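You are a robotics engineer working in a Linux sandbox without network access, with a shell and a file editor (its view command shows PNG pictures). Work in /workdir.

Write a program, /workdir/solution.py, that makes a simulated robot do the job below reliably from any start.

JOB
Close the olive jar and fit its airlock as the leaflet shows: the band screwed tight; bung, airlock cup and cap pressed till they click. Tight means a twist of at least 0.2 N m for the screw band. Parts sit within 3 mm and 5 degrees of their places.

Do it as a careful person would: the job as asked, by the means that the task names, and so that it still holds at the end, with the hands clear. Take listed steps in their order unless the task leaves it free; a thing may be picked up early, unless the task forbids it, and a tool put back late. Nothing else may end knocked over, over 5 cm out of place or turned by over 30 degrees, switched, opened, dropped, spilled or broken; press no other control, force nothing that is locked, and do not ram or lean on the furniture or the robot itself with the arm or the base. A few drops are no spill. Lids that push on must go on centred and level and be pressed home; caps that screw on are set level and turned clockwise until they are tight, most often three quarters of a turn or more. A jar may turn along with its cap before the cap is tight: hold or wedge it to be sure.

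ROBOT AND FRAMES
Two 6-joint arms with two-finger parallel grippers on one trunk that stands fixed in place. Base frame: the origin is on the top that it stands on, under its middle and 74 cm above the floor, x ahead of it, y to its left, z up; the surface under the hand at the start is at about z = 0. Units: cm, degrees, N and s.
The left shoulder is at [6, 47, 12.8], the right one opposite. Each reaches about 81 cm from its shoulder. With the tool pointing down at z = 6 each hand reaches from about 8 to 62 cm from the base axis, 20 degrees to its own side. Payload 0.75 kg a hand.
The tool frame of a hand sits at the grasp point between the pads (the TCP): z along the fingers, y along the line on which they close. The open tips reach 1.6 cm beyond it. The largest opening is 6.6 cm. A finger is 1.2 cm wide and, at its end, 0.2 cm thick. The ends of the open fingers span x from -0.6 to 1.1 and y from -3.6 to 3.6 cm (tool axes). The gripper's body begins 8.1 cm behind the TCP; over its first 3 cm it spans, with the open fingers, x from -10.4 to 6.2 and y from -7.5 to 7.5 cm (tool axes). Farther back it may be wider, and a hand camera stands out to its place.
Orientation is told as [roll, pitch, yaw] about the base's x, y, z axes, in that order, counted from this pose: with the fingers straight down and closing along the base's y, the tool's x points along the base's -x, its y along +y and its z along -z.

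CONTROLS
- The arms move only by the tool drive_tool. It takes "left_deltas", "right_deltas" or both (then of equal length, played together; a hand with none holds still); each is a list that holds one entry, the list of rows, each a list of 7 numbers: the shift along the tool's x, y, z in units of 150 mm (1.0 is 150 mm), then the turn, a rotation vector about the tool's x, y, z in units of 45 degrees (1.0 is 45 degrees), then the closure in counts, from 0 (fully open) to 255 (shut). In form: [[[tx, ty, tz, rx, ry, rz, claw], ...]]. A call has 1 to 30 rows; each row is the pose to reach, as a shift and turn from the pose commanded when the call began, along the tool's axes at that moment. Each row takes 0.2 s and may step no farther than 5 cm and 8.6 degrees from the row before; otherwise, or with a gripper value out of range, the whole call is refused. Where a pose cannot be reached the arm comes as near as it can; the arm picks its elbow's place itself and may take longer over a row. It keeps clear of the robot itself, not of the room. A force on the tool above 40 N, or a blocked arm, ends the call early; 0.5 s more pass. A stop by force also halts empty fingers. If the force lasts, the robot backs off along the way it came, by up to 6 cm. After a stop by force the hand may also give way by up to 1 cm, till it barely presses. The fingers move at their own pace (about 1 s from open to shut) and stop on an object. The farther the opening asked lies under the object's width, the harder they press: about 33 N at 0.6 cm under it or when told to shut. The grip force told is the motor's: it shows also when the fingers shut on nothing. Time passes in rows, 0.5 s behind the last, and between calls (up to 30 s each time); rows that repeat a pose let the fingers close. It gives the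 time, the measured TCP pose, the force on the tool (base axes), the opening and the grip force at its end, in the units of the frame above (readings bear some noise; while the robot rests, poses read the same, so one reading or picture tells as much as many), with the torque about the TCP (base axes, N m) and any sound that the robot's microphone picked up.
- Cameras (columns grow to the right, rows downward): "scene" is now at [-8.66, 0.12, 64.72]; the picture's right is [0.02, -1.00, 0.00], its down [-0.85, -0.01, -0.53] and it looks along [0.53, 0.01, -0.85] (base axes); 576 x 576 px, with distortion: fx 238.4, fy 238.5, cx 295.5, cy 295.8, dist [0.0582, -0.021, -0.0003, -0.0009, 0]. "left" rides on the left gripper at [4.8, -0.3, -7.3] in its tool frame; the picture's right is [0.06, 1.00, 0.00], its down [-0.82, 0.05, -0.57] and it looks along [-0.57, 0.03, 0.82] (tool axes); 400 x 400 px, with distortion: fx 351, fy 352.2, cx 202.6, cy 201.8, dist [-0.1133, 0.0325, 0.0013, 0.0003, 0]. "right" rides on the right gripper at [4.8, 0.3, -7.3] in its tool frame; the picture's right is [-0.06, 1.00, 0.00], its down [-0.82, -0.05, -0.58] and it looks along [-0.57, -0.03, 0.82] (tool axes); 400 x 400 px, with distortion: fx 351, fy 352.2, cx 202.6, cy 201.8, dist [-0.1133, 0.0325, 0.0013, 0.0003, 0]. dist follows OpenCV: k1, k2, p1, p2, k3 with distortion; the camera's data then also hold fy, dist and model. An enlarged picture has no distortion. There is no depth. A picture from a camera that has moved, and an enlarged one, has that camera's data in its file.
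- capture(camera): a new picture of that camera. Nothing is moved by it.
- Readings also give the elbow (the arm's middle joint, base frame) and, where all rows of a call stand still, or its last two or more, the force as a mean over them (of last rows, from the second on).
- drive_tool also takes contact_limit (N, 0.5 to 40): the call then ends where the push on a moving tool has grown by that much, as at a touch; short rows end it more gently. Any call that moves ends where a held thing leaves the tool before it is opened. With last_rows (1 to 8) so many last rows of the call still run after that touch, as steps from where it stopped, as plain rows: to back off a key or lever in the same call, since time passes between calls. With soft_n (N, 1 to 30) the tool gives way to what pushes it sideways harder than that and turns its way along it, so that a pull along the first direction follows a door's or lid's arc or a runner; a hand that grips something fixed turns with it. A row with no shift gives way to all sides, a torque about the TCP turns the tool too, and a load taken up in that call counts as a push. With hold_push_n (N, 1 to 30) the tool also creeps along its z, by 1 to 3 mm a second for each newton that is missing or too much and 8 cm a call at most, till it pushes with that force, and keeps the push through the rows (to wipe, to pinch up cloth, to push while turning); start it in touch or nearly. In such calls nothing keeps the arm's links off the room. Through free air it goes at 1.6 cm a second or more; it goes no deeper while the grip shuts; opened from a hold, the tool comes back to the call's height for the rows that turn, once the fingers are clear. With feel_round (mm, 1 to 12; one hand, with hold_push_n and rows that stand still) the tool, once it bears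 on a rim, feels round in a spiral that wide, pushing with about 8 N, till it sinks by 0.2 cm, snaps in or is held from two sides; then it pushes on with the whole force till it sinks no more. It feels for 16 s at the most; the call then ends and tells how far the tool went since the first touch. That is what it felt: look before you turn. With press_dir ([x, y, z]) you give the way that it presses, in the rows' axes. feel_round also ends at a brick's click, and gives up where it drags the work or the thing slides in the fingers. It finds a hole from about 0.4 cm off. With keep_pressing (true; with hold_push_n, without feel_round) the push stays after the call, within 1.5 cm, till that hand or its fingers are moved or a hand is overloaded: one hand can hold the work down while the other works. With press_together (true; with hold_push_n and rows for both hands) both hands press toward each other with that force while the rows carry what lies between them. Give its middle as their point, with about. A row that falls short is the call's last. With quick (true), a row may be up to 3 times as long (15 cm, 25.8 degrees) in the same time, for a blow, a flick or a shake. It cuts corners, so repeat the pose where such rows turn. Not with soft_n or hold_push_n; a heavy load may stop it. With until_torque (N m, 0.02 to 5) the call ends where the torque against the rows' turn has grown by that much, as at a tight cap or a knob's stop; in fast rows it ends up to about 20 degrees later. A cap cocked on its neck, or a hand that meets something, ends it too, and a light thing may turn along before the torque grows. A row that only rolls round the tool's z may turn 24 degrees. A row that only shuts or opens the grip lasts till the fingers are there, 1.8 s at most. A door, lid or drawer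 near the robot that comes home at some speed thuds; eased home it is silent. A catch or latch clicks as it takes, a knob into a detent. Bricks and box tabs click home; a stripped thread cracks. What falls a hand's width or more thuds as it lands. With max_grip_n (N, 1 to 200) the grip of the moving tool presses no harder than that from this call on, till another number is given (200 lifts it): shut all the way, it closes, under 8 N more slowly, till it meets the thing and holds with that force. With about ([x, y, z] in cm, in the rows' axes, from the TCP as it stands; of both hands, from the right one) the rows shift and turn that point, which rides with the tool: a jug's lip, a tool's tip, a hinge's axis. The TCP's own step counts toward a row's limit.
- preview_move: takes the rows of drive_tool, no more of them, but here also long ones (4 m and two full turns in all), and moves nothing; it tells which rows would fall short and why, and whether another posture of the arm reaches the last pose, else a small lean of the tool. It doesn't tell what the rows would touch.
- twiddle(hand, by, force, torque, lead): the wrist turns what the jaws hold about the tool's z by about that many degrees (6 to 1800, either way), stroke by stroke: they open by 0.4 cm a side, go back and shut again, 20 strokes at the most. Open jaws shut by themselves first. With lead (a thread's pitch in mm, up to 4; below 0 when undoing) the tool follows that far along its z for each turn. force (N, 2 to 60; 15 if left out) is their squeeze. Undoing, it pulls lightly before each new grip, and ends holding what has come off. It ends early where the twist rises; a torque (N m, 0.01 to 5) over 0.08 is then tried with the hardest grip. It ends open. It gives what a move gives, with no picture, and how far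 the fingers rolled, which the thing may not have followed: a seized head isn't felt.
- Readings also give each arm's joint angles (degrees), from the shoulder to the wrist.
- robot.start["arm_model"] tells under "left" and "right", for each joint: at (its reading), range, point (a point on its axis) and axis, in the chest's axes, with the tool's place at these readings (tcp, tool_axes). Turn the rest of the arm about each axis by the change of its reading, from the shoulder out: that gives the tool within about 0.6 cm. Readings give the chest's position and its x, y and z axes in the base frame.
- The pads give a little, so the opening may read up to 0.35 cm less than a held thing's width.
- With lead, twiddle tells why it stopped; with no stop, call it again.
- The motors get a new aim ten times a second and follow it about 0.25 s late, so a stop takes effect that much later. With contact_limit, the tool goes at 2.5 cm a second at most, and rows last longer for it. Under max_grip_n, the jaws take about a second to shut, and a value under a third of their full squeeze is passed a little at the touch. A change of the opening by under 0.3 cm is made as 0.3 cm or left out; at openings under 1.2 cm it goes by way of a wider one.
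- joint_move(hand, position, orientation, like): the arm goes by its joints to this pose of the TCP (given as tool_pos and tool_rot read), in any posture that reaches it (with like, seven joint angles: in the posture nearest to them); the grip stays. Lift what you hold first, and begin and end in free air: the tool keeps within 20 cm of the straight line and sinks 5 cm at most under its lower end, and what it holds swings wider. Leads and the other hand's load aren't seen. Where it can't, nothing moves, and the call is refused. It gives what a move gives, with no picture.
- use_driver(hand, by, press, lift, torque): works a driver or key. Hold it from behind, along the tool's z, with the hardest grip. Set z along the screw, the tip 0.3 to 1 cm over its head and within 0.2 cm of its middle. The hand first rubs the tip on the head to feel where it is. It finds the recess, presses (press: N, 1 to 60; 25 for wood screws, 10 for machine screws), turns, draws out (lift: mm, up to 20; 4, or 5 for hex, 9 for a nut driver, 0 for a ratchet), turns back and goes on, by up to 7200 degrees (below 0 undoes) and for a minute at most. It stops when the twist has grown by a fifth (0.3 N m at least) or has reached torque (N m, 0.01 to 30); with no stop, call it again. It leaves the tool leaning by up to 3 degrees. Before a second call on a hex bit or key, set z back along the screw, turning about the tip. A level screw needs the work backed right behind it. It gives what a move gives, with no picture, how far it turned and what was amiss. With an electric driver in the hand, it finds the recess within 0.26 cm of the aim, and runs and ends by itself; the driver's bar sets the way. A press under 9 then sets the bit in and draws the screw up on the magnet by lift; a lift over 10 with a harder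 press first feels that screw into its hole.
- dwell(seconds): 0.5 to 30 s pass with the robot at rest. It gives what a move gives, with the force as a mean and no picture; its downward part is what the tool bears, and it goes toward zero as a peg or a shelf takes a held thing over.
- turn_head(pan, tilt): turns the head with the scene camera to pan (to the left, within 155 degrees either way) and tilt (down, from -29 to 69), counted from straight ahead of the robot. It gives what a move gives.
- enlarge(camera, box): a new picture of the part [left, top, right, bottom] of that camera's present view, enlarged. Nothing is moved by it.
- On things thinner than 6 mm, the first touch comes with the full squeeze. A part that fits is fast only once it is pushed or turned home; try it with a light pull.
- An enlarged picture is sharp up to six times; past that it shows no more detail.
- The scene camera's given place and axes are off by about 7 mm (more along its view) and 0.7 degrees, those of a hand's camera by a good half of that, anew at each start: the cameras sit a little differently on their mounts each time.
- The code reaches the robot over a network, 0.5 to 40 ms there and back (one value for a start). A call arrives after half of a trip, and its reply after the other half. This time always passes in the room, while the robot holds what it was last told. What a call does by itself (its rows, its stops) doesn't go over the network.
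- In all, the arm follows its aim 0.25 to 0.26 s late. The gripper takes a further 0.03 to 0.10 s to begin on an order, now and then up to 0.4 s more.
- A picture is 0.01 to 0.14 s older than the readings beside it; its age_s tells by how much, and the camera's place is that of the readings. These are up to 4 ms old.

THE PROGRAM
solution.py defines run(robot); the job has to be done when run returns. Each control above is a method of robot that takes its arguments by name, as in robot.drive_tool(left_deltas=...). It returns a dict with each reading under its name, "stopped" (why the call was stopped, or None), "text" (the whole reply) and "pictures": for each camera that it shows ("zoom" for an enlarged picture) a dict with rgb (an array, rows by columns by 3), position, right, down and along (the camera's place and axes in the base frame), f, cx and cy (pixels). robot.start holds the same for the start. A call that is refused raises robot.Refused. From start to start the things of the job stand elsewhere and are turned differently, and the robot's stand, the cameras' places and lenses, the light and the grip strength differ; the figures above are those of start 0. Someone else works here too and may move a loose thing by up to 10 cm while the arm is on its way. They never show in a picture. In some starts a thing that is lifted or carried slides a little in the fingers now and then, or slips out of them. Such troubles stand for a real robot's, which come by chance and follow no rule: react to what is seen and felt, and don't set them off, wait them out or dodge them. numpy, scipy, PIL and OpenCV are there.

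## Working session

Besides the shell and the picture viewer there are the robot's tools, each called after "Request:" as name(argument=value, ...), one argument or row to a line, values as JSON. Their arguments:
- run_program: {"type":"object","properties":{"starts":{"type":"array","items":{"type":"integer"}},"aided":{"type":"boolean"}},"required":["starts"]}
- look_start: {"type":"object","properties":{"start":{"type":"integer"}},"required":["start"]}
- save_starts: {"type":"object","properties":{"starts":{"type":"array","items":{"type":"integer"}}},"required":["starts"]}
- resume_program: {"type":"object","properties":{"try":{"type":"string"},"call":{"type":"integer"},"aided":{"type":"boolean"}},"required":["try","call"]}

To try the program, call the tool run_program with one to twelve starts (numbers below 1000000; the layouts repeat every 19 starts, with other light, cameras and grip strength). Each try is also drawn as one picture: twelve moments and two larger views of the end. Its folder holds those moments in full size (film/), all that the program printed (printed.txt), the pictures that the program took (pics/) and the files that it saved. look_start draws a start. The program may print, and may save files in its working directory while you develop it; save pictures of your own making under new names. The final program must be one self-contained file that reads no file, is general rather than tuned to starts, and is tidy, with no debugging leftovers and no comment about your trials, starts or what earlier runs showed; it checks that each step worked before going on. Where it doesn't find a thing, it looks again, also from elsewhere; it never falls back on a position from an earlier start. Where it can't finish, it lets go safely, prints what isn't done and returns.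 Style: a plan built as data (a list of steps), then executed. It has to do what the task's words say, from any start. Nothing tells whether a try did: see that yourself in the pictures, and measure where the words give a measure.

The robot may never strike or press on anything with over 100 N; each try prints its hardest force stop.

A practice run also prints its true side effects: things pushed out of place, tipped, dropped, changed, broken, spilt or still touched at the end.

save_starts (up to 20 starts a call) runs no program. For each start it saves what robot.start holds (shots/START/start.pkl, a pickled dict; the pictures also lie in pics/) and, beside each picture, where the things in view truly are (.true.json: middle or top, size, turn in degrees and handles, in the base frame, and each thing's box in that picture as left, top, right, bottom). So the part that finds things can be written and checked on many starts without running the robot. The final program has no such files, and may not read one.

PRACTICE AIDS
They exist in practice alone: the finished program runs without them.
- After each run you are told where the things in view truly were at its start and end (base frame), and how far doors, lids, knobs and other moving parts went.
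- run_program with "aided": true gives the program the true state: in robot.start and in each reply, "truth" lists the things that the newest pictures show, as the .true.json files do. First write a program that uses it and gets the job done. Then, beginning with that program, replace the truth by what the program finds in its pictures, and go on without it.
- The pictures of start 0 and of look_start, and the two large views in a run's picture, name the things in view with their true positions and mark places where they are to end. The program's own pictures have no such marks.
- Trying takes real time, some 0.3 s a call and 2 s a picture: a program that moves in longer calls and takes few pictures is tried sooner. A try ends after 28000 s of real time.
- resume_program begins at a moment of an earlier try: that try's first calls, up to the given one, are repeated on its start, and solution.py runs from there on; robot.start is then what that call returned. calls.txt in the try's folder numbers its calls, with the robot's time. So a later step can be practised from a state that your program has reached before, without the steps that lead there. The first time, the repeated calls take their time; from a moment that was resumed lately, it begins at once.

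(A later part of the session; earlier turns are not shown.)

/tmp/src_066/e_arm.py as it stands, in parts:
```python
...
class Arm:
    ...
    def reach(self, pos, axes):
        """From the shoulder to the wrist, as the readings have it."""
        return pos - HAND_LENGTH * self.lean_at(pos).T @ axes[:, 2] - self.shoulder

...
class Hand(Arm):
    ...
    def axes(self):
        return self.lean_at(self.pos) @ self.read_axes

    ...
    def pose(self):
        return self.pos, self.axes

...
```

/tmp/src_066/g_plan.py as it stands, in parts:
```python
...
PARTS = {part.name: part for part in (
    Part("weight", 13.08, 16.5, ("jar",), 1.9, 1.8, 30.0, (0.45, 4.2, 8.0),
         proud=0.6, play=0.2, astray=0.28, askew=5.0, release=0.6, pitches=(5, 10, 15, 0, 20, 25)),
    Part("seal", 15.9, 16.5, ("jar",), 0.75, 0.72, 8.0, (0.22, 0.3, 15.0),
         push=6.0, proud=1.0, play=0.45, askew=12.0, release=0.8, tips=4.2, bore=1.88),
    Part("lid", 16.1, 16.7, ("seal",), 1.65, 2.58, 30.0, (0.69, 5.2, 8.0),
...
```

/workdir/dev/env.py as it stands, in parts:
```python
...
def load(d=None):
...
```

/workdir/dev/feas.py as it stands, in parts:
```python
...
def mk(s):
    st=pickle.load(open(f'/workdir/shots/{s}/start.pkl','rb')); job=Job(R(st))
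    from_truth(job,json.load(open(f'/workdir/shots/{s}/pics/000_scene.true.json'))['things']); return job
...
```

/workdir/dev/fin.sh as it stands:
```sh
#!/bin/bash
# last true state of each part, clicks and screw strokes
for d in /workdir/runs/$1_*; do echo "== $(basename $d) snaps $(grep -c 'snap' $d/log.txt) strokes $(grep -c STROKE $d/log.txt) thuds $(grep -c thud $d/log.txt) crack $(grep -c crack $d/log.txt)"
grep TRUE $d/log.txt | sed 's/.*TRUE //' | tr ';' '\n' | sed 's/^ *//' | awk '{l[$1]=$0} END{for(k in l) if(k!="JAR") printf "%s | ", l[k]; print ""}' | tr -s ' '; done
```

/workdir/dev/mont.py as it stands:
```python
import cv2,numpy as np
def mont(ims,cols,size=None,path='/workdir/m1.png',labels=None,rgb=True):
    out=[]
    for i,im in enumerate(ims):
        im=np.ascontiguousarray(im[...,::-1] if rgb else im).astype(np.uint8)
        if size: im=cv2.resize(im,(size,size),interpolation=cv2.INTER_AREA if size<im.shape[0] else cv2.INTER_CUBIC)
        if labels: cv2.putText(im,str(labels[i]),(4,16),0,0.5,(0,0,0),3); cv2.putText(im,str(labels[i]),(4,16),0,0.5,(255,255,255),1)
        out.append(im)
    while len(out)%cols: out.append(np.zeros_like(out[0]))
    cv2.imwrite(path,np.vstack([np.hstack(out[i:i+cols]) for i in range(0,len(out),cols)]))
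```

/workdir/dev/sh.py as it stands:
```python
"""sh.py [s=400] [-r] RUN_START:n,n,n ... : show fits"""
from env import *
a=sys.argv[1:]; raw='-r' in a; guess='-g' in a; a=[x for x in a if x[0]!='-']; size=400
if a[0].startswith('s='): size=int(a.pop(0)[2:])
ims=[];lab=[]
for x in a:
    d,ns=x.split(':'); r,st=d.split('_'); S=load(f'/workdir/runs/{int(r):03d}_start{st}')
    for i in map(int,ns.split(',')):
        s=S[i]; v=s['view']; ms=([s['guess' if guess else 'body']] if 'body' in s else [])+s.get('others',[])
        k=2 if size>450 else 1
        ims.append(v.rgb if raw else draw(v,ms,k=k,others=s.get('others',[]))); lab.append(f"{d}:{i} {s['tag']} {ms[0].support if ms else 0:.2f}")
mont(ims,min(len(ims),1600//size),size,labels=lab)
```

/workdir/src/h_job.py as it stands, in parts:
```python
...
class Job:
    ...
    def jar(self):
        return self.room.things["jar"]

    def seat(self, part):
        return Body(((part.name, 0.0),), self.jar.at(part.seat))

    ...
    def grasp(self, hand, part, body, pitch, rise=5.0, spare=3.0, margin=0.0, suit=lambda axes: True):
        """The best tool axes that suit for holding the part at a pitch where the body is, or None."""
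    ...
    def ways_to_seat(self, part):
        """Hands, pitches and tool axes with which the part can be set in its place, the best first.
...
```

Request:
run_program(
  starts=[106,63,242,68,69,71,72,73,74,75,77,78],
  aided=true,
)

```text
start 106: the program ran to its end; ended at 886 s after 458 calls; force stops 0; side effects: none; picture: runs/067_start106/film.png
truly, at the start (base frame, cm): olive jar middle [27.9, -6.1, 8.3], turned -101.0 degrees; stoneware weight middle [14.6, -19.1, 1.3], turned -106.0 degrees; rubber seal middle [27.0, 30.2, 0.4], turned -1.0 degrees; lid with a hole middle [39.1, 15.9, 1.1], turned 92.0 degrees; airlock float middle [7.2, -20.1, 1.7], turned 162.0 degrees; screw band middle [40.0, -2.3, 0.9], turned -165.0 degrees; rubber bung middle [53.2, -34.3, 1.3], turned 44.0 degrees; airlock cup middle [48.6, -15.3, 1.8], turned -63.0 degrees; airlock cap middle [22.1, -27.8, 0.6], turned -99.0 degrees; airlock holder middle [35.5, -21.0, 1.1], turned -90.0 degrees
truly, at the end (base frame, cm): olive jar middle [27.7, -6.1, 8.3], turned -101.0 degrees; stoneware weight middle [27.6, -6.1, 14.4], turned -133.0 degrees; lid with a hole middle [27.7, -6.1, 17.2], turned 69.0 degrees; screw band middle [27.7, -6.1, 16.2], turned -3.0 degrees; rubber bung middle [27.7, -6.1, 18.4], turned 92.0 degrees; airlock cup middle [27.7, -6.1, 21.4], turned -107.0 degrees; airlock cap middle [27.7, -6.1, 24.6], turned -88.0 degrees; airlock holder middle [35.5, -21.0, 1.1], turned -90.0 degrees
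put band: the band is not where it was expected
put cup: the right hand has lost what it held
done

start 63: the program ran to its end; ended at 795 s after 431 calls; force stops 0; side effects: none; picture: runs/067_start63/film.png
truly, at the start (base frame, cm): olive jar middle [23.5, 3.2, 8.3], turned -113.0 degrees; stoneware weight middle [42.1, 39.9, 1.3], turned -113.0 degrees; rubber seal middle [11.4, 26.7, 0.4], turned -106.0 degrees; lid with a hole middle [32.7, 18.8, 1.1], turned 166.0 degrees; airlock float middle [41.5, -31.8, 1.7], turned -125.0 degrees; screw band middle [32.8, 35.4, 0.9], turned 73.0 degrees; rubber bung middle [11.9, 10.2, 1.3], turned -87.0 degrees; airlock cup middle [43.9, -12.3, 1.8], turned -148.0 degrees; airlock cap middle [38.1, -1.0, 0.6], turned -75.0 degrees; airlock holder middle [35.5, -11.0, 1.1], turned -90.0 degrees; leaflet middle [63.8, 22.2, 13.3], turned -81.0 degrees
truly, at the end (base frame, cm): olive jar middle [23.5, 3.3, 8.3], turned -113.0 degrees; stoneware weight middle [23.4, 3.3, 14.4], turned -145.0 degrees; lid with a hole middle [23.4, 3.3, 17.2], turned 146.0 degrees; screw band middle [23.5, 3.3, 16.2], turned -150.0 degrees; rubber bung middle [23.4, 3.3, 18.4], turned -91.0 degrees; airlock cup middle [23.4, 3.3, 21.4], turned -112.0 degrees; airlock cap middle [23.4, 3.3, 24.6], turned -105.0 degrees; airlock holder middle [35.5, -11.0, 1.1], turned -90.0 degrees
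put seal: the left hand has lost what it held
done

start 242: the program ran to its end; ended at 1099 s after 508 calls; force stops 0; side effects: none; picture: runs/067_start242/film.png
truly, at the start (base frame, cm): olive jar middle [21.8, 5.1, 8.3], turned -43.0 degrees; stoneware weight middle [43.1, 28.3, 1.3], turned -103.0 degrees; rubber seal middle [4.0, 32.7, 0.4], turned 42.0 degrees; lid with a hole middle [8.6, 10.5, 1.1], turned 178.0 degrees; airlock float middle [27.6, -23.7, 1.7], turned 172.0 degrees; screw band middle [43.7, 12.1, 0.9], turned 83.0 degrees; rubber bung middle [35.5, 0.1, 1.3], turned -24.0 degrees; airlock cup middle [48.6, -7.0, 1.8], turned 79.0 degrees; airlock cap middle [14.0, -16.6, 0.6], turned 103.0 degrees; airlock holder middle [30.5, -11.0, 1.1], turned -90.0 degrees; leaflet middle [60.6, 23.8, 13.3], turned -87.0 degrees
truly, at the end (base frame, cm): olive jar middle [21.9, 5.0, 8.3], turned -43.0 degrees; lid with a hole middle [22.0, 5.1, 17.2], turned 165.0 degrees; airlock float middle [22.1, 4.9, 22.1], turned 29.0 degrees; screw band middle [21.9, 5.0, 16.2], turned -106.0 degrees; airlock cup middle [22.0, 5.1, 21.4], turned -93.0 degrees; airlock cap middle [22.0, 5.1, 24.6], turned 118.0 degrees; leaflet middle [60.6, 23.8, 13.3], turned -87.0 degrees
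put seal: the seal is not where it was expected
put seal: the seal is not where it was expected
put seal: the seal is not where it was expected
put seal: the seal is nowhere to be seen
put seal: the jar is not where it was expected
put seal: the left hand has lost what it held
done

start 68: the program ran to its end; ended at 1135 s after 606 calls; force stops 0; side effects: none; picture: runs/067_start68/film.png
truly, at the start (base frame, cm): olive jar middle [27.9, -6.1, 8.3], turned -101.0 degrees; stoneware weight middle [14.6, -19.1, 1.3], turned -106.0 degrees; rubber seal middle [27.0, 30.2, 0.4], turned -1.0 degrees; lid with a hole middle [39.1, 15.8, 1.1], turned 92.0 degrees; airlock float middle [7.2, -20.1, 1.7], turned 162.0 degrees; screw band middle [40.0, -2.3, 0.9], turned -165.0 degrees; rubber bung middle [53.2, -34.3, 1.3], turned 44.0 degrees; airlock cup middle [48.6, -15.4, 1.8], turned -63.0 degrees; airlock cap middle [22.1, -27.8, 0.6], turned -99.0 degrees; airlock holder middle [35.5, -21.0, 1.1], turned -90.0 degrees
truly, at the end (base frame, cm): olive jar middle [27.8, -6.3, 8.3], turned -102.0 degrees; stoneware weight middle [27.7, -6.4, 14.4], turned -132.0 degrees; lid with a hole middle [27.8, -6.2, 17.2], turned 67.0 degrees; screw band middle [27.8, -6.3, 16.2], turned -82.0 degrees; rubber bung middle [27.8, -6.2, 18.4], turned 87.0 degrees; airlock cup middle [27.8, -6.2, 21.4], turned -103.0 degrees; airlock cap middle [27.8, -6.2, 24.6], turned -86.0 degrees; airlock holder middle [35.5, -21.0, 1.1], turned -90.0 degrees
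flatten seal: the left arm does not reach its goal
put band: the band is nowhere to be seen
done

start 69: the program ran to its end; ended at 767 s after 416 calls; force stops 0; side effects: none; picture: runs/067_start69/film.png
truly, at the start (base frame, cm): olive jar middle [17.8, -7.1, 8.3], turned 103.0 degrees; stoneware weight middle [37.3, 16.2, 1.3], turned 114.0 degrees; rubber seal middle [19.3, 27.6, 0.4], turned -94.0 degrees; lid with a hole middle [24.3, 7.6, 1.1], turned 14.0 degrees; airlock float middle [24.6, -32.5, 1.7], turned -137.0 degrees; screw band middle [32.4, 28.3, 0.9], turned -179.0 degrees; rubber bung middle [29.8, 17.8, 1.3], turned 160.0 degrees; airlock cup middle [46.5, -13.2, 1.8], turned -154.0 degrees; airlock cap middle [43.2, -2.9, 0.6], turned 141.0 degrees; airlock holder middle [35.5, -11.0, 1.1], turned -90.0 degrees; leaflet middle [61.5, 22.4, 13.3], turned -84.0 degrees
truly, at the end (base frame, cm): olive jar middle [17.9, -7.5, 8.3], turned 99.0 degrees; lid with a hole middle [17.9, -7.5, 17.2], turned -1.0 degrees; screw band middle [17.9, -7.5, 16.2], turned 148.0 degrees; rubber bung middle [17.9, -7.5, 18.4], turned 120.0 degrees; airlock cup middle [17.9, -7.5, 21.4], turned -23.0 degrees; airlock cap middle [17.9, -7.5, 24.6], turned 163.0 degrees; airlock holder middle [35.5, -11.0, 1.1], turned -90.0 degrees
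done

start 71: the program ran to its end; ended at 1086 s after 565 calls; force stops 0; side effects: none; picture: runs/067_start71/film.png
truly, at the start (base frame, cm): olive jar middle [21.8, 5.1, 8.3], turned -43.0 degrees; stoneware weight middle [43.1, 28.3, 1.3], turned -103.0 degrees; rubber seal middle [4.0, 32.7, 0.4], turned 42.0 degrees; lid with a hole middle [8.6, 10.5, 1.1], turned 178.0 degrees; airlock float middle [27.6, -23.7, 1.7], turned 172.0 degrees; screw band middle [43.7, 12.1, 0.9], turned 83.0 degrees; rubber bung middle [35.5, 0.1, 1.3], turned -24.0 degrees; airlock cup middle [48.6, -7.0, 1.8], turned 79.0 degrees; airlock cap middle [14.0, -16.6, 0.6], turned 103.0 degrees; airlock holder middle [30.5, -11.0, 1.1], turned -90.0 degrees; leaflet middle [60.6, 23.8, 13.3], turned -87.0 degrees
truly, at the end (base frame, cm): olive jar middle [21.8, 5.1, 8.3], turned -43.0 degrees; lid with a hole middle [21.8, 5.2, 17.2], turned -176.0 degrees; airlock float middle [21.8, 5.3, 22.1], turned 32.0 degrees; screw band middle [21.8, 5.1, 16.2], turned -116.0 degrees; rubber bung middle [21.8, 5.2, 18.4], turned -42.0 degrees; airlock cup middle [21.8, 5.2, 21.4], turned -94.0 degrees; airlock cap middle [21.8, 5.2, 24.6], turned 115.0 degrees; leaflet middle [60.6, 23.8, 13.3], turned -87.0 degrees
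put bung: the right arm does not reach its goal
put bung: the right arm does not reach its goal
put bung: the right arm does not reach its goal
put bung: the right arm does not reach its goal
put bung: the right arm does not reach its goal
done

start 72: the program ran to its end; ended at 867 s after 455 calls; force stops 0; side effects: none; picture: runs/067_start72/film.png
truly, at the start (base frame, cm): olive jar middle [30.4, -3.0, 8.3], turned -150.0 degrees; stoneware weight middle [17.9, 6.8, 1.3], turned 53.0 degrees; rubber seal middle [31.3, 9.8, 0.4], turned -83.0 degrees; lid with a hole middle [48.5, -15.6, 1.1], turned 140.0 degrees; airlock float middle [19.7, -14.2, 1.7], turned -104.0 degrees; screw band middle [15.2, 19.0, 0.9], turned 57.0 degrees; rubber bung middle [42.8, 6.6, 1.3], turned 146.0 degrees; airlock cup middle [28.8, -42.5, 1.8], turned -51.0 degrees; airlock cap middle [12.4, -11.8, 0.6], turned 42.0 degrees; airlock holder middle [35.5, -21.0, 1.1], turned -90.0 degrees
truly, at the end (base frame, cm): olive jar middle [30.4, -2.9, 8.3], turned -150.0 degrees; stoneware weight middle [30.3, -2.8, 14.4], turned -51.0 degrees; lid with a hole middle [30.5, -2.8, 17.2], turned 164.0 degrees; screw band middle [30.4, -2.9, 16.2], turned 82.0 degrees; rubber bung middle [30.5, -2.8, 18.4], turned -175.0 degrees; airlock cup middle [30.5, -2.8, 21.4], turned -134.0 degrees; airlock cap middle [30.5, -2.8, 24.6], turned 20.0 degrees; airlock holder middle [35.5, -21.0, 1.1], turned -90.0 degrees
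put weight: the weight is not where it was expected
done

start 73: the program ran to its end; ended at 899 s after 486 calls; force stops 0; side effects: none; picture: runs/067_start73/film.png
truly, at the start (base frame, cm): olive jar middle [25.4, 5.2, 8.3], turned -68.0 degrees; stoneware weight middle [9.1, -7.2, 1.3], turned 123.0 degrees; rubber seal middle [21.9, 27.1, 0.4], turned -94.0 degrees; lid with a hole middle [39.3, 4.2, 1.1], turned 176.0 degrees; airlock float middle [26.3, -7.4, 1.7], turned -73.0 degrees; screw band middle [32.9, 35.1, 0.9], turned -68.0 degrees; rubber bung middle [9.8, 4.2, 1.3], turned 146.0 degrees; airlock cup middle [18.8, -18.3, 1.8], turned 115.0 degrees; airlock cap middle [28.9, -39.8, 0.6], turned -92.0 degrees; airlock holder middle [30.5, -16.0, 1.1], turned -90.0 degrees; leaflet middle [58.8, 28.1, 13.3], turned -81.0 degrees
truly, at the end (base frame, cm): olive jar middle [25.4, 5.2, 8.3], turned -68.0 degrees; stoneware weight middle [25.5, 5.1, 14.4], turned -125.0 degrees; rubber seal middle [25.4, 5.2, 16.3], turned -108.0 degrees; lid with a hole middle [25.4, 5.2, 17.2], turned -123.0 degrees; airlock float middle [25.3, 5.2, 22.1], turned -17.0 degrees; screw band middle [25.4, 5.2, 16.2], turned 96.0 degrees; rubber bung middle [25.4, 5.2, 18.4], turned -174.0 degrees; airlock cup middle [25.4, 5.2, 21.4], turned -122.0 degrees; airlock cap middle [25.4, 5.2, 24.6], turned 112.0 degrees; leaflet middle [58.8, 28.1, 13.3], turned -81.0 degrees; airlock holder middle [30.5, -16.0, 1.1], turned -90.0 degrees
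put band: the left hand has lost what it held
put float: the left hand has lost what it held
done

start 74: the program ran to its end; ended at 759 s after 419 calls; force stops 0; side effects: none; picture: runs/067_start74/film.png
truly, at the start (base frame, cm): olive jar middle [20.8, 10.0, 8.3], turned -83.0 degrees; stoneware weight middle [0.7, 9.9, 1.3], turned -145.0 degrees; rubber seal middle [20.4, 34.2, 0.4], turned 13.0 degrees; lid with a hole middle [44.3, 16.5, 1.1], turned -162.0 degrees; airlock float middle [27.8, -16.1, 1.7], turned 170.0 degrees; screw band middle [34.2, 12.5, 0.9], turned 12.0 degrees; rubber bung middle [42.8, 4.8, 1.3], turned 128.0 degrees; airlock cup middle [14.9, -13.7, 1.8], turned -88.0 degrees; airlock cap middle [34.5, 2.7, 0.6], turned -92.0 degrees; airlock holder middle [30.5, -6.0, 1.1], turned -90.0 degrees; leaflet middle [41.0, 52.0, 13.3], turned -104.0 degrees
truly, at the end (base frame, cm): olive jar middle [20.8, 10.0, 8.3], turned -83.0 degrees; rubber seal middle [20.8, 10.1, 16.3], turned -123.0 degrees; lid with a hole middle [20.7, 10.1, 17.2], turned 80.0 degrees; screw band middle [20.8, 10.0, 16.2], turned 143.0 degrees; rubber bung middle [20.7, 10.1, 18.4], turned 87.0 degrees; airlock cup middle [20.7, 10.1, 21.4], turned -108.0 degrees; airlock cap middle [20.7, 10.1, 24.6], turned 3.0 degrees; leaflet middle [41.0, 52.0, 13.3], turned -104.0 degrees
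done

start 75: the program ran to its end; ended at 890 s after 477 calls; force stops 0; side effects: none; picture: runs/067_start75/film.png
truly, at the start (base frame, cm): olive jar middle [23.5, 8.9, 8.3], turned -70.0 degrees; stoneware weight middle [35.7, 3.2, 1.3], turned 142.0 degrees; rubber seal middle [24.8, 24.4, 0.4], turned 44.0 degrees; lid with a hole middle [20.5, 43.9, 1.1], turned 96.0 degrees; airlock float middle [50.3, -15.1, 1.7], turned 168.0 degrees; screw band middle [33.1, 35.6, 0.9], turned 3.0 degrees; rubber bung middle [14.9, -22.6, 1.3], turned 126.0 degrees; airlock cup middle [35.6, 19.1, 1.8], turned 167.0 degrees; airlock cap middle [43.4, -16.1, 0.6], turned 16.0 degrees; airlock holder middle [30.5, -6.0, 1.1], turned -90.0 degrees; leaflet middle [55.3, 41.2, 13.3], turned -81.0 degrees
truly, at the end (base frame, cm): olive jar middle [23.6, 9.0, 8.3], turned -68.0 degrees; lid with a hole middle [23.7, 9.1, 17.2], turned 167.0 degrees; screw band middle [23.6, 9.0, 16.2], turned 137.0 degrees; rubber bung middle [23.7, 9.1, 18.4], turned 7.0 degrees; airlock cup middle [23.7, 9.1, 21.4], turned 128.0 degrees; airlock cap middle [23.7, 9.1, 24.6], turned 72.0 degrees; leaflet middle [55.3, 41.2, 13.3], turned -81.0 degrees
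put cup: the cup is not where it was expected
done

start 77: the program ran to its end; ended at 1022 s after 566 calls; force stops 0; side effects: none; picture: runs/067_start77/film.png
truly, at the start (base frame, cm): olive jar middle [28.0, 5.3, 8.3], turned -153.0 degrees; stoneware weight middle [41.1, 17.2, 1.3], turned -14.0 degrees; rubber seal middle [14.6, 14.7, 0.4], turned 10.0 degrees; lid with a hole middle [20.1, 35.6, 1.1], turned -76.0 degrees; airlock float middle [31.3, -20.0, 1.7], turned 24.0 degrees; screw band middle [35.9, 27.4, 0.9], turned -48.0 degrees; rubber bung middle [16.6, -4.5, 1.3], turned 22.0 degrees; airlock cup middle [42.1, -32.5, 1.8], turned -156.0 degrees; airlock cap middle [40.7, 1.5, 0.6], turned 9.0 degrees; airlock holder middle [35.5, -11.0, 1.1], turned -90.0 degrees; leaflet middle [56.6, 26.9, 13.3], turned -90.0 degrees
truly, at the end (base frame, cm): olive jar middle [26.7, 6.7, 8.3], turned -173.0 degrees; stoneware weight middle [26.7, 6.9, 14.4], turned -40.0 degrees; lid with a hole middle [26.7, 6.7, 17.2], turned 99.0 degrees; screw band middle [26.7, 6.7, 16.2], turned 63.0 degrees; rubber bung middle [26.7, 6.7, 18.4], turned -73.0 degrees; airlock cup middle [26.7, 6.7, 21.4], turned -124.0 degrees; airlock cap middle [26.7, 6.7, 24.6], turned -146.0 degrees; leaflet middle [56.6, 26.9, 13.3], turned -90.0 degrees
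put seal: the seal is not where it was expected
put cap: the left arm does not reach its goal
done

start 78: the program ran to its end; ended at 802 s after 479 calls; force stops 0; side effects: none; picture: runs/067_start78/film.png
truly, at the start (base frame, cm): olive jar middle [28.8, -4.4, 8.3], turned -92.0 degrees; stoneware weight middle [10.5, 6.9, 1.3], turned 84.0 degrees; rubber seal middle [19.1, 23.4, 0.4], turned -59.0 degrees; lid with a hole middle [43.6, 2.6, 1.1], turned 43.0 degrees; airlock float middle [29.1, -16.4, 1.7], turned -14.0 degrees; screw band middle [32.6, 16.7, 0.9], turned 0.0 degrees; rubber bung middle [46.8, -14.0, 1.3], turned 47.0 degrees; airlock cup middle [21.3, 5.3, 1.8], turned -85.0 degrees; airlock cap middle [17.5, -9.9, 0.6], turned 17.0 degrees; airlock holder middle [35.5, -21.0, 1.1], turned -90.0 degrees; leaflet middle [61.9, 25.5, 13.3], turned -89.0 degrees
truly, at the end (base frame, cm): olive jar middle [28.9, -4.7, 8.3], turned -93.0 degrees; stoneware weight middle [28.7, -4.9, 14.4], turned 75.0 degrees; lid with a hole middle [28.8, -4.6, 17.2], turned 4.0 degrees; screw band middle [28.9, -4.7, 16.2], turned -52.0 degrees; rubber bung middle [28.8, -4.6, 18.4], turned 75.0 degrees; airlock cup middle [28.8, -4.6, 21.4], turned -111.0 degrees; airlock cap middle [28.8, -4.6, 24.6], turned 7.0 degrees; airlock holder middle [35.5, -21.0, 1.1], turned -90.0 degrees; leaflet middle [61.9, 25.5, 13.3], turned -89.0 degrees
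done
```

```bash
cd /workdir; dev/fin.sh 067; echo; grep -v "fit#" runs/067_start71/log.txt | awk '/put bung/{f=1} f' | head -70 | cut -c1-260
```

```text
== 067_start106 snaps 3 strokes 7 thuds 0 crack 0
bung [ 0. 0. 18.4] tilt 0 | cap [ 0. 0. 24.7] tilt 0 | weight [-0.1 0. 14.4] tilt 0 | lid [ 0. 0. 17.2] tilt 0 | cup [ 0. 0. 21.4] tilt 0 | band [ 0. 0. 16.2] tilt 0 yaw -3.0 | seal [ 0. 0.1 16.3] tilt 0 | float [-0.1 0. 22.1] tilt 0 | 
== 067_start242 snaps 3 strokes 6 thuds 0 crack 0
bung [ 0.1 0.1 18.4] tilt 0 | cap [ 0.1 0.1 24.8] tilt 0 | weight [-0.1 0.1 14.4] tilt 0 | lid [ 0.1 0.1 17.2] tilt 0 | cup [ 0.1 0.1 21.4] tilt 0 | band [ 0. 0. 16.2] tilt 0 yaw -106.0 | seal [ 0. 0.1 16.3] tilt 0 | float [ 0.2 -0.1 22.1] tilt 2 | 
== 067_start63 snaps 3 strokes 7 thuds 1 crack 0
bung [-0.1 0. 18.4] tilt 0 | cap [-0.1 0. 24.7] tilt 0 | weight [-0.1 0. 14.4] tilt 0 | lid [-0.1 0. 17.2] tilt 0 | cup [-0.1 0. 21.4] tilt 0 | band [ 0. 0. 16.2] tilt 0 yaw -150.0 | seal [ 0. 0. 16.3] tilt 0 | float [-0.1 0.2 22.1] tilt 0 | 
== 067_start68 snaps 3 strokes 7 thuds 0 crack 0
bung [ 0. 0.1 18.4] tilt 0 | cap [ 0. 0.1 24.7] tilt 0 | weight [-0.1 -0.1 14.4] tilt 0 | lid [ 0. 0.1 17.2] tilt 0 | cup [ 0. 0.1 21.4] tilt 0 | band [ 0. 0. 16.2] tilt 0 yaw -82.0 | seal [ 0. 0. 16.3] tilt 0 | float [ 0.1 0.1 22.1] tilt 0 | 
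== 067_start69 snaps 3 strokes 7 thuds 0 crack 0
bung [ 0. 0. 18.4] tilt 0 | cap [ 0.1 0. 24.7] tilt 0 | weight [-0.1 0.1 14.4] tilt 0 | lid [ 0. 0. 17.2] tilt 0 | cup [ 0. 0. 21.4] tilt 0 | band [ 0. 0. 16.2] tilt 0 yaw 148.0 | seal [ 0. 0. 16.3] tilt 0 | float [ 0. -0.1 22.1] tilt 0 | 
== 067_start71 snaps 3 strokes 7 thuds 0 crack 0
bung [ 0. 0.1 18.4] tilt 0 | cap [ 0. 0.2 24.7] tilt 0 | weight [-0.1 0.1 14.4] tilt 0 | lid [ 0. 0.1 17.2] tilt 0 | cup [ 0. 0.1 21.4] tilt 0 | band [ 0. 0. 16.2] tilt 0 yaw -116.0 | seal [-0.1 0. 16.3] tilt 0 | float [ 0. 0.2 22.1] tilt 0 | 
== 067_start72 snaps 3 strokes 7 thuds 0 crack 0
bung [ 0.1 0.1 18.4] tilt 0 | cap [ 0. 0.1 24.7] tilt 0 | weight [-0.1 0.1 14.4] tilt 0 | lid [ 0.1 0.1 17.2] tilt 0 | cup [ 0.1 0.1 21.4] tilt 0 | band [ 0. 0. 16.2] tilt 0 yaw 82.0 | seal [ 0. 0. 16.3] tilt 0 | float [-0.1 0. 22.1] tilt 0 | 
== 067_start73 snaps 3 strokes 7 thuds 0 crack 0
bung [ 0. 0. 18.4] tilt 0 | cap [-0.1 0. 24.7] tilt 0 | weight [ 0.1 -0.1 14.4] tilt 0 | lid [ 0. 0. 17.2] tilt 0 | cup [-0.1 0. 21.4] tilt 0 | band [ 0. 0. 16.2] tilt 0 yaw 96.0 | seal [ 0. 0. 16.3] tilt 0 | float [-0.1 0. 22.1] tilt 0 | 
== 067_start74 snaps 3 strokes 7 thuds 0 crack 0
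bung [-0.1 0.1 18.4] tilt 0 | cap [-0.1 0.1 24.7] tilt 0 | weight [ 0.1 0. 14.4] tilt 0 | lid [-0.1 0.1 17.2] tilt 0 | cup [-0.1 0.1 21.4] tilt 0 | band [ 0. 0. 16.2] tilt 0 yaw 143.0 | seal [ 0. 0.1 16.3] tilt 0 | float [-0.1 -0.1 22.1] tilt 0 | 
== 067_start75 snaps 3 strokes 7 thuds 0 crack 0
bung [ 0.1 0.1 18.4] tilt 0 | cap [ 0.1 0.1 24.7] tilt 0 | weight [ 0.1 0. 14.4] tilt 0 | lid [ 0.1 0.1 17.2] tilt 0 | cup [ 0.1 0.1 21.4] tilt 0 | band [ 0. 0. 16.2] tilt 0 yaw 137.0 | seal [ 0.1 0.1 16.3] tilt 0 | float [ 0.1 0. 22.1] tilt 0 | 
== 067_start77 snaps 3 strokes 7 thuds 0 crack 0
bung [ 0. 0. 18.4] tilt 0 | cap [ 0. -0.1 24.7] tilt 0 | weight [ 0. 0.2 14.4] tilt 0 | lid [ 0. 0. 17.2] tilt 0 | cup [ 0. 0. 21.4] tilt 0 | band [ 0. 0. 16.2] tilt 0 yaw 63.0 | seal [ 0. 0.1 16.3] tilt 0 | float [ 0. -0.1 22.1] tilt 0 | 
== 067_start78 snaps 3 strokes 7 thuds 0 crack 0
bung [-0.1 0.1 18.4] tilt 0 | cap [-0.1 0.1 24.7] tilt 0 | weight [-0.2 -0.2 14.4] tilt 0 | lid [-0.1 0.1 17.2] tilt 0 | cup [-0.1 0.1 21.4] tilt 0 | band [ 0. 0. 16.2] tilt 0 yaw -52.0 | seal [-0.1 0. 16.3] tilt 0 | float [ 0. 0. 22.1] tilt 0 | 

[214 385] put bung
[214 385] take right bung
[217 396]    TRUE band [ 0.   0.  16.2] tilt 0 yaw -116.0
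[223 403] approach right bung
[225 409]    TRUE bung [ 2.1 -4.  27.2] tilt 1
[225 409] align right bung
[225 409] TROUBLE the right arm does not reach its goal
[225 409] start_afresh 6
[228 413]    TRUE bung [ 1.3 -5.9 30.9] tilt 1
[228 413] set_down right bung
[239 431] SURVEY jar[22.69  4.32]s0:0.88 bung[ 44.77 -27.06]s0:0.98 cap[ 14.67 -17.71]s0:0.97 float[ 28.44 -24.96]s0:0.95 cup[51.44 -8.71]s90:0.94 fix 142
[239 431] put bung
[239 431] take right bung
[249 458] approach right bung
[251 466]    TRUE bung [ 2.4 -5.3 27.6] tilt 2
[251 466] align right bung
[251 466] TROUBLE the right arm does not reach its goal
[251 466] start_afresh 6
[254 473]    TRUE bung [ 2.4 -5.7 32. ] tilt 2
[254 473] set_down right bung
[257 485] STOP stopped in row 8 (right hand): the force on the tool changed by as much as was asked; the commanded pose now lies on the row's line, as far along as the tool got
[261 491]    TRUE lid [ 0.   0.1 17.2] tilt 0
[264 491] SURVEY jar[22.78  4.35]s0:0.87 bung[ 44.85 -26.99]s0:0.99 cap[ 14.67 -17.71]s0:0.98 float[ 28.44 -24.97]s0:0.95 cup[51.44 -8.7 ]s90:0.94 fix 142
[264 491] put bung
[264 491] take right bung
[274 518] approach right bung
[276 526]    TRUE bung [ 2.3 -5.2 27. ] tilt 2
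[276 526] align right bung
[276 526] TROUBLE the right arm does not reach its goal
[276 526] start_afresh 6
[279 532]    TRUE bung [ 2.1 -5.7 31.8] tilt 2
[279 532] set_down right bung
[289 551] SURVEY jar[22.68  4.32]s0:0.87 bung[ 44.39 -27.3 ]s0:1.00 cap[ 14.67 -17.71]s0:0.98 float[ 28.44 -24.97]s0:0.95 cup[51.43 -8.7 ]s90:0.94 fix 142
[289 551] put bung
[289 551] take right bung
[297 574] approach right bung
[299 582]    TRUE bung [ 2.3 -6.3 27.3] tilt 1
[299 582] align right bung
[299 582] TROUBLE the right arm does not reach its goal
[299 582] start_afresh 6
[302 586]    TRUE bung [ 2.1 -6.5 31.5] tilt 2
[302 586] set_down right bung
[310 602]    TRUE weight [-0.1  0.1 14.4] tilt 0
[312 602] SURVEY jar[22.71  4.32]s0:0.86 bung[ 44.35 -27.42]s0:1.00 cap[ 14.67 -17.71]s0:0.97 float[ 28.44 -24.97]s0:0.95 cup[51.44 -8.71]s90:0.93 fix 142
[312 602] put bung
[312 602] take right bung
[320 624] approach right bung
[322 633]    TRUE bung [ 2.  -6.4 27.4] tilt 2
[322 633] align right bung
[322 633] TROUBLE the right arm does not reach its goal
[322 633] start_afresh 6
[325 638]    TRUE bung [ 1.9 -6.4 31.5] tilt 2
[325 638] set_down right bung
[333 656]    TRUE band [ 0.   0.  16.2] tilt 0 yaw -116.0
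[335 656] SURVEY jar[22.7   4.32]s0:0.87 bung[ 44.3  -27.39]s0:0.99 cap[ 14.67 -17.71]s0:0.97 float[ 28.44 -24.96]s0:0.95 cup[51.44 -8.71]s90:0.93 fix 142
[335 656] put bung
[335 656] take right bung
[345 682] approach right bung
[347 691]    TRUE bung [ 2.2 -6.5 27. ] tilt 3
[347 691] align right bung
[350 700]    TRUE bung [-0.6 -0.9 22.6] tilt 2
[354 710]    TRUE bung [-0.4 -0.9 21.3] tilt 2
[357 717]    TRUE bung [ 0.   0.3 19.9] tilt 2
[359 721]    TRUE bung [ 0.   0.2 20.2] tilt 1
[360 725] bear 1.23 0.0 went [-0.05  0.04 -1.22] F [-0.1, 1.6, 3.5]
[361 725]    TRUE lid [ 0.   0.1 17.2] tilt 0; bung [ 0.   0.2 19. ] tilt 2
[361 725] GAUGE bung held [-0.03  0.11  0.55] slant 0.2 sup 1.00 w 2.5
[364 731] in_place bung
[364 731] come_over bung
[366 733]    TRUE bung [ 0.   0.2 18.5] tilt 0
```

```bash
cd /workdir; grep -n "JAR\|STROKE\|STOP\|TROUBLE\| put \|screw" runs/067_start77/log.txt | sed 's/TRUE.*JAR/JAR/' | cut -c1-200; echo; grep -v "fit#\|TRUE" runs/067_start68/log.txt | awk '/flatten seal/{f=1} f' | head -60 | cut -c1-260
```

```text
2:[3 6]    JAR [28.0, 5.3, 8.3, -153.0, 0]
6:[8 6] put weight
39:[44 85] put seal
65:[65 122] TROUBLE the seal is not where it was expected
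70:[72 138] STOP stopped in row 8 (left hand): the force on the tool changed by as much as was asked; the commanded pose now lies on the row's line, as far along as the tool got
72:[79 145] put seal
114:[129 233] put lid
143:[158 282] put band
160:[175 310]    JAR [27.9, 5.3, 8.3, -153.0, 0]
166:[180 317]    JAR [28.0, 5.3, 8.3, -153.0, 0]
170:[180 317] screw band
177:[190 338] STROKE q6 -55.9 p [27.25  4.59 17.87] F [-3.2, -2.0, 5.8] [1.08, -2.1, 3.54] M [-0.26, -0.89, 0.15] w 5.71 32.9
178:[196 347]    JAR [27.6, 5.7, 8.3, -159.0, 0]
183:[204 365] STROKE q6 -55.9 p [26.57  4.79 17.78] F [-7.9, 3.5, 4.2] [0.97, -3.27, 7.17] M [-0.36, -0.73, 0.12] w 5.94 32.9
184:[211 376]    JAR [27.4, 6.0, 8.3, -162.0, 0]
189:[219 394] STROKE q6 -56.5 p [26.56  4.88 17.9 ] F [-1.7, -5.4, 7.0] [2.25, -3.56, 10.86] M [-0.31, -0.7, 0.13] w 5.76 33.0
190:[226 405]    JAR [27.3, 6.1, 8.3, -164.0, 0]
194:[230 417] STROKE q6 -55.0 p [26.23  5.03 17.44] F [-5.7, -0.9, 3.6] [1.59, -2.18, 6.76] M [-0.37, -0.86, 0.15] w 5.9 33.3
195:[237 428]    JAR [27.1, 6.4, 8.3, -169.0, 0]
201:[243 442] STROKE q6 -56.2 p [26.26  5.43 17.28] F [-2.5, -3.0, 3.4] [0.7, -1.08, 3.81] M [-0.41, -0.63, 0.13] w 5.72 29.6
202:[250 453]    JAR [27.0, 6.5, 8.3, -170.0, 0]
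206:[254 462] STOP stopped in row 15 (left hand): the torque grew by the amount asked; the commanded pose is now the measured one
207:[254 462] STROKE q6 0.6 p [26.08  5.33 17.41] F [-2.2, 4.3, -3.4] [2.15, -2.76, 5.84] M [-0.27, -0.02, -0.21] w 5.87 32.3
208:[261 471]    JAR [26.7, 6.7, 8.3, -173.0, 0]
213:[267 480] STOP stopped in row 3 (left hand): the torque grew by the amount asked; the commanded pose is now the measured one
214:[267 480] STROKE q6 47.4 p [26.11  5.73 17.64] F [-2.4, 4.0, -5.0] [1.53, -2.56, 8.85] M [-0.08, -0.14, -0.15] w 5.72 32.3
215:[270 483] put bung
312:[336 612] put cup
359:[384 705] put float
371:[402 737] STOP stopped in row 8 (right hand): the force on the tool changed by as much as was asked; the commanded pose now lies on the row's line, as far along as the tool got
418:[449 816] put cap
437:[473 862] STOP stopped in row 8 (right hand): the force on the tool changed by as much as was asked; the commanded pose now lies on the row's line, as far along as the tool got
443:[487 888] TROUBLE the left arm does not reach its goal
447:[494 900] STOP stopped in row 7 (left hand): the force on the tool changed by as much as was asked; the commanded pose now lies on the row's line, as far along as the tool got
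449:[501 909] put cap

[72 124] flatten seal
[72 124] come_over seal
[73 126] press left 4.2 12.0
[78 135] bear 1.52 12.0 went [-0.08  0.06 -1.47] F [0.1, 4.0, 12.2]
[82 139] GAUGE seal free [ 0.19 -0.21  0.53] slant 2.5 sup 0.98 w 4.18
[82 139] press left 0.0 8.0
[91 158] bear 1.66 8.0 went [ 0.03 -0.22 -1.63] F [-2.8, 9.4, 3.7]
[92 159] TROUBLE the left arm does not reach its goal
[92 159] start_afresh 2
[100 168] SURVEY jar[29.54 -5.4 ]s0:0.83 lid[40.77 16.72]s0:0.98 cap[ 23.62 -27.1 ]s0:0.97 bung[ 55.11 -33.74]s0:0.96 cup[ 50.39 -14.65]s90:0.92 float[  8.63 -19.41]s0:0.90 fix 142
[100 168] put seal
[100 168] in_place seal
[100 168] come_over seal
[105 189] GAUGE seal free [-0.03  0.01  0.03] slant 2.2 sup 0.98 w 2.25
[105 189] flatten seal
[105 189] come_over seal
[106 192] press right 4.2 12.0
[111 200] bear 1.62 12.0 went [-0.14  0.04 -1.33] F [2.9, 6.0, 19.3]
[115 205] GAUGE seal free [-0.01 -0.    0.04] slant 1.8 sup 0.96 w 4.16
[115 205] press right 0.0 8.0
[129 230] bear 1.68 8.0 went [-0.09 -0.05 -1.42] F [4.0, 6.0, 20.3]
[134 236] GAUGE seal free [0.25 0.18 0.16] slant 1.8 sup 0.98 w 4.24
[134 236] press right 0.0 10.0
[141 249] bear 1.77 10.0 went [-0.17  0.03 -1.48] F [1.3, 4.9, 19.0]
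[146 254] GAUGE seal free [0.21 0.15 0.47] slant 1.6 sup 0.99 w 4.22
[146 254] press right 0.0 12.0
[151 263] bear 1.66 12.0 went [-0.12  0.2  -1.36] F [5.6, 9.7, 24.1]
[156 269] GAUGE seal free [0.21 0.14 0.48] slant 1.7 sup 0.99 w 4.16
[156 269] press right 0.0 14.0
[162 280] bear 1.79 14.0 went [-0.11 -0.02 -1.46] F [4.7, 6.8, 22.3]
[167 286] GAUGE seal free [0.22 0.16 0.43] slant 1.8 sup 0.99 w 4.16
[167 286] put lid
[167 286] take left lid
[180 307] approach left lid
[182 311] align left lid
[192 330] bear 1.29 4.0 went [ 0.05 -0.12 -1.06] F [0.1, -1.2, 8.0]
[193 330] GAUGE lid held [0.   0.07 0.27] slant 8.1 sup 0.95 w 2.37
[195 349] TEXT the left tool went since the first touch: [-0.03, 0.25, -0.36]
[195 349] FEEL 2.0 went [ 0.06  0.05 -0.39]
[196 349] GAUGE lid held [ 0.14 -0.1  -0.08] slant 0.5 sup 0.94 w 2.37
[198 353] in_place lid
[198 353] come_over lid
[200 355] GAUGE lid free [ 0.09 -0.13 -0.12] slant 0.1 sup 0.88 w 3.38
[200 355] put band
[232 429] TROUBLE the band is nowhere to be seen
[232 429] start_afresh 4
[240 435] SURVEY jar[29.6  -5.41]s0:0.79 cap[ 23.62 -27.1 ]s0:0.97 bung[ 55.11 -33.74]s0:0.96 float[  8.63 -19.41]s0:0.91 cup[ 50.44 -14.68]s90:0.89 fix 142
[240 435] put band
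[249 457] relay
[249 457] take left band
[262 487] set_down left band
[265 497] STOP stopped in row 7 (left hand): the force on the tool changed by as much as was asked; the commanded pose now lies on the row's line, as far along as the tool got
[267 500] take right band
[276 519] approach right band
[278 524] align right band
[289 545] bear 1.33 0.0 went [ 0.03  0.01 -1.31] F [1.9, 0.7, 10.8]
[290 545] GAUGE band held [-0.08 -0.04  0.67] slant 0.2 sup 0.97 w 5.75
[293 549] in_place band
[293 549] come_over band
[295 551] GAUGE band free [-0.05 -0.08  0.66] slant 0.4 sup 0.94 w 6.59
```

```bash
cd /workdir; awk '/\[214 385\] put bung/{f=1} f' runs/067_start71/log.txt | head -30 | cut -c1-200; grep -n "" runs/067_start71/calls.txt | sed -n 215,230p | cut -c1-200; cat dev/feas.py | head -40
```

```text
[214 385] put bung
[214 385] take right bung
[217 396]    TRUE band [ 0.   0.  16.2] tilt 0 yaw -116.0
[217 396]   fit#74 bung moved [-1.33  1.21  0.29] turn [-0.15  0.33  0.  ] at [35.07  0.28  0.3 ] sup 0.96 fill 0.92 
[219 399]   fit#75 bung moved [0.18 0.06 0.05] turn [ 0.04 -0.02  0.  ] at [35.3   0.37  0.35] sup 0.96 fill 0.91 
[223 403]   fit#76 bung moved [-0.16 -0.04 -0.11] turn [-0.36  1.9  -0.06] at [34.71 -0.29  2.61] sup 0.28 fill 0.72 
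[223 403]   fit#77 bung moved [-0.12 -0.01 -0.15] turn [-1.29  1.7  -0.03] at [34.75 -0.28  2.57] sup 0.34 fill 0.73 
[223 403]   fit#78 bung moved [-0.29  0.13 -0.33] turn [-1.66 -0.75  0.07] at [34.64 -0.16  2.39] sup 0.47 fill 0.77 
[223 403]   fit#79 bung moved [-0.29  0.2  -0.41] turn [-2.71 -0.12  0.08] at [34.62 -0.1   2.31] sup 0.66 fill 0.81 
[223 403]   fit#80 bung moved [-0.29  0.2  -0.41] turn [-2.71 -0.12  0.08] at [34.62 -0.1   2.31] sup 0.66 fill 0.81 
[223 403]   fit#81 bung moved [-0.3   0.21 -0.42] turn [-2.79 -0.07  0.08] at [34.62 -0.1   2.3 ] sup 0.68 fill 0.81 
[223 403]   fit#82 bung moved [-0.28  0.36 -0.45] turn [ 6.36  3.82 -0.88] at [34.63 -0.14  2.31] sup 0.70 fill 0.82 
[223 403]   fit#83 bung moved [-0.36  0.53 -0.82] turn [-0.52  2.92  0.59] at [34.4   0.68  1.93] sup 0.88 fill 0.83 
[223 403] approach right bung
[225 409]    TRUE bung [ 2.1 -4.  27.2] tilt 1
[225 409]   fit#84 bung moved [-0.01  0.05  0.04] turn [1.   0.26 0.09] at [24.55  2.45 25.47] sup 0.44 fill 0.86 
[225 409]   fit#85 bung moved [-0.02  0.03  0.01] turn [1.42 1.31 0.36] at [24.51  2.44 25.45] sup 0.51 fill 0.88 
[225 409]   fit#86 bung moved [ 0.04 -0.   -0.02] turn [ 1.36 -0.67 -0.12] at [24.62  2.41 25.41] sup 0.67 fill 0.90 
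[225 409]   fit#87 bung moved [ 0.05 -0.05 -0.02] turn [-2.48 -2.61 -0.7 ] at [24.68  2.27 25.4 ] sup 0.84 fill 0.92 
[225 409]   fit#88 bung moved [ 0.05 -0.05 -0.02] turn [-2.48 -2.61 -0.7 ] at [24.68  2.27 25.4 ] sup 0.84 fill 0.92 
[225 409]   fit#89 band+lid moved [-0.23  0.14  0.56] turn [-2.5   0.16  0.  ] at [21.99  4.35  0.31] sup 0.81 fill 0.98 rel [ 2.62 -3.17  0.02]
[225 409] align right bung
[225 409] TROUBLE the right arm does not reach its goal
[225 409] start_afresh 6
[228 413]    TRUE bung [ 1.3 -5.9 30.9] tilt 1
[228 413]   fit#90 bung moved [ 0.01  0.19 -0.05] turn [ 0.08 -0.97 -0.22] at [23.96  0.75 29.11] sup 0.42 fill 0.87 
[228 413]   fit#91 bung moved [-0.06  0.22 -0.08] turn [0.24 1.39 0.35] at [23.84  0.78 29.07] sup 0.50 fill 0.88 
[228 413]   fit#92 bung moved [ 0.03  0.05 -0.05] turn [-1.35 -3.75 -0.99] at [24.05  0.57 29.11] sup 0.61 fill 0.90 
[228 413]   fit#93 bung moved [-0.01  0.02 -0.05] turn [ 1.48 -0.13  0.09] at [23.92  0.61 29.12] sup 0.83 fill 0.92 
[228 413]   fit#94 bung moved [-0.01  0.02 -0.05] turn [1.39 0.01 0.11] at [23.92  0.6  29.12] sup 0.83 fill 0.92 
215:215 391.2 s drive_tool
216:216 396.2 s drive_tool
217:217 396.2 s enlarge
218:218 398.8 s drive_tool
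219:219 398.8 s enlarge
220:220 400.3 s drive_tool
221:221 401.9 s drive_tool
222:222 403.2 s drive_tool
223:223 403.2 s enlarge
224:224 409.1 s drive_tool
225:225 409.1 s enlarge
226:226 411.7 s drive_tool
227:227 413.0 s drive_tool
228:228 413.0 s enlarge
229:229 418.7 s drive_tool
230:230 420.5 s drive_tool
from env import *
import multiprocessing as mp
exec(open('/workdir/dev/dbg.py').read().split('def from_truth')[1].split('def resumed')[0].join(['def from_truth','']))
class R:
    def __init__(s,st): s.start=st
def mk(s):
    st=pickle.load(open(f'/workdir/shots/{s}/start.pkl','rb')); job=Job(R(st))
    from_truth(job,json.load(open(f'/workdir/shots/{s}/pics/000_scene.true.json'))['things']); return job
def one(s):
    job=mk(s); 
    try: h,ax=job.way_to_screw(PARTS['band']); o=f"{h.side} tilt {angle(-UP,ax[:,2]):.0f}"
    except Trouble as e: o=str(e)
    return f"{s} jar {job.room.things['jar'].pos[:2]} screw {o}"
if __name__=='__main__':
    with mp.Pool(2) as p:
        for r in p.imap(one,range(19)): print(r)
```

```bash
cd /workdir/dev; cat > /tmp/r1.py <<'E'
from env import *
from feas import mk
job=mk(14); job.jar.pos=np.array([22.69,4.32,0]); part=PARTS['bung']
for n in ('weight','seal','lid','band'): del job.room.things[n]
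job.room.stack_top=18.3
L,R=job.hands
for c in (0,1,2,3):
    R.caution=c
    ways=job.ways_to_seat(part); body=job.room.things['bung']
    print(c,[(h.side[0],p,job.grasp(h,part,body,p) is not None, round(np.linalg.norm(h.reach(*part.pose(job.seat(part),a,2.8))),1)) for h,p,a in ways])
S=load('/workdir/runs/067_start71')
for i in (76,80,83,84,88):
    s=S[i]; v=s['view']; print(i,s['guess'].axis,s['body'].axis,s['body'].pos,v.eye,v.axes[:,2])
E
PYTHONPATH=. python3 /tmp/r1.py; python3 sh.py 67_71:75,76,80,83,84,88,89,94
```

```text
Traceback (most recent call last):
  File "/tmp/r1.py", line 1, in <module>
    from env import *
  File "/workdir/dev/env.py", line 2, in <module>
    for f in sorted(glob.glob('/workdir/src/[a-y]_*.py')): exec(compile(open(f).read(),f,'exec'),globals())
                                                           ~~~~^^^^^^^^^^^^^^^^^^^^^^^^^^^^^^^^^^^^^^^^^^^^
  File "/workdir/src/a_head.py", line 13, in <module>
    import cv2
ModuleNotFoundError: No module named 'cv2'
```

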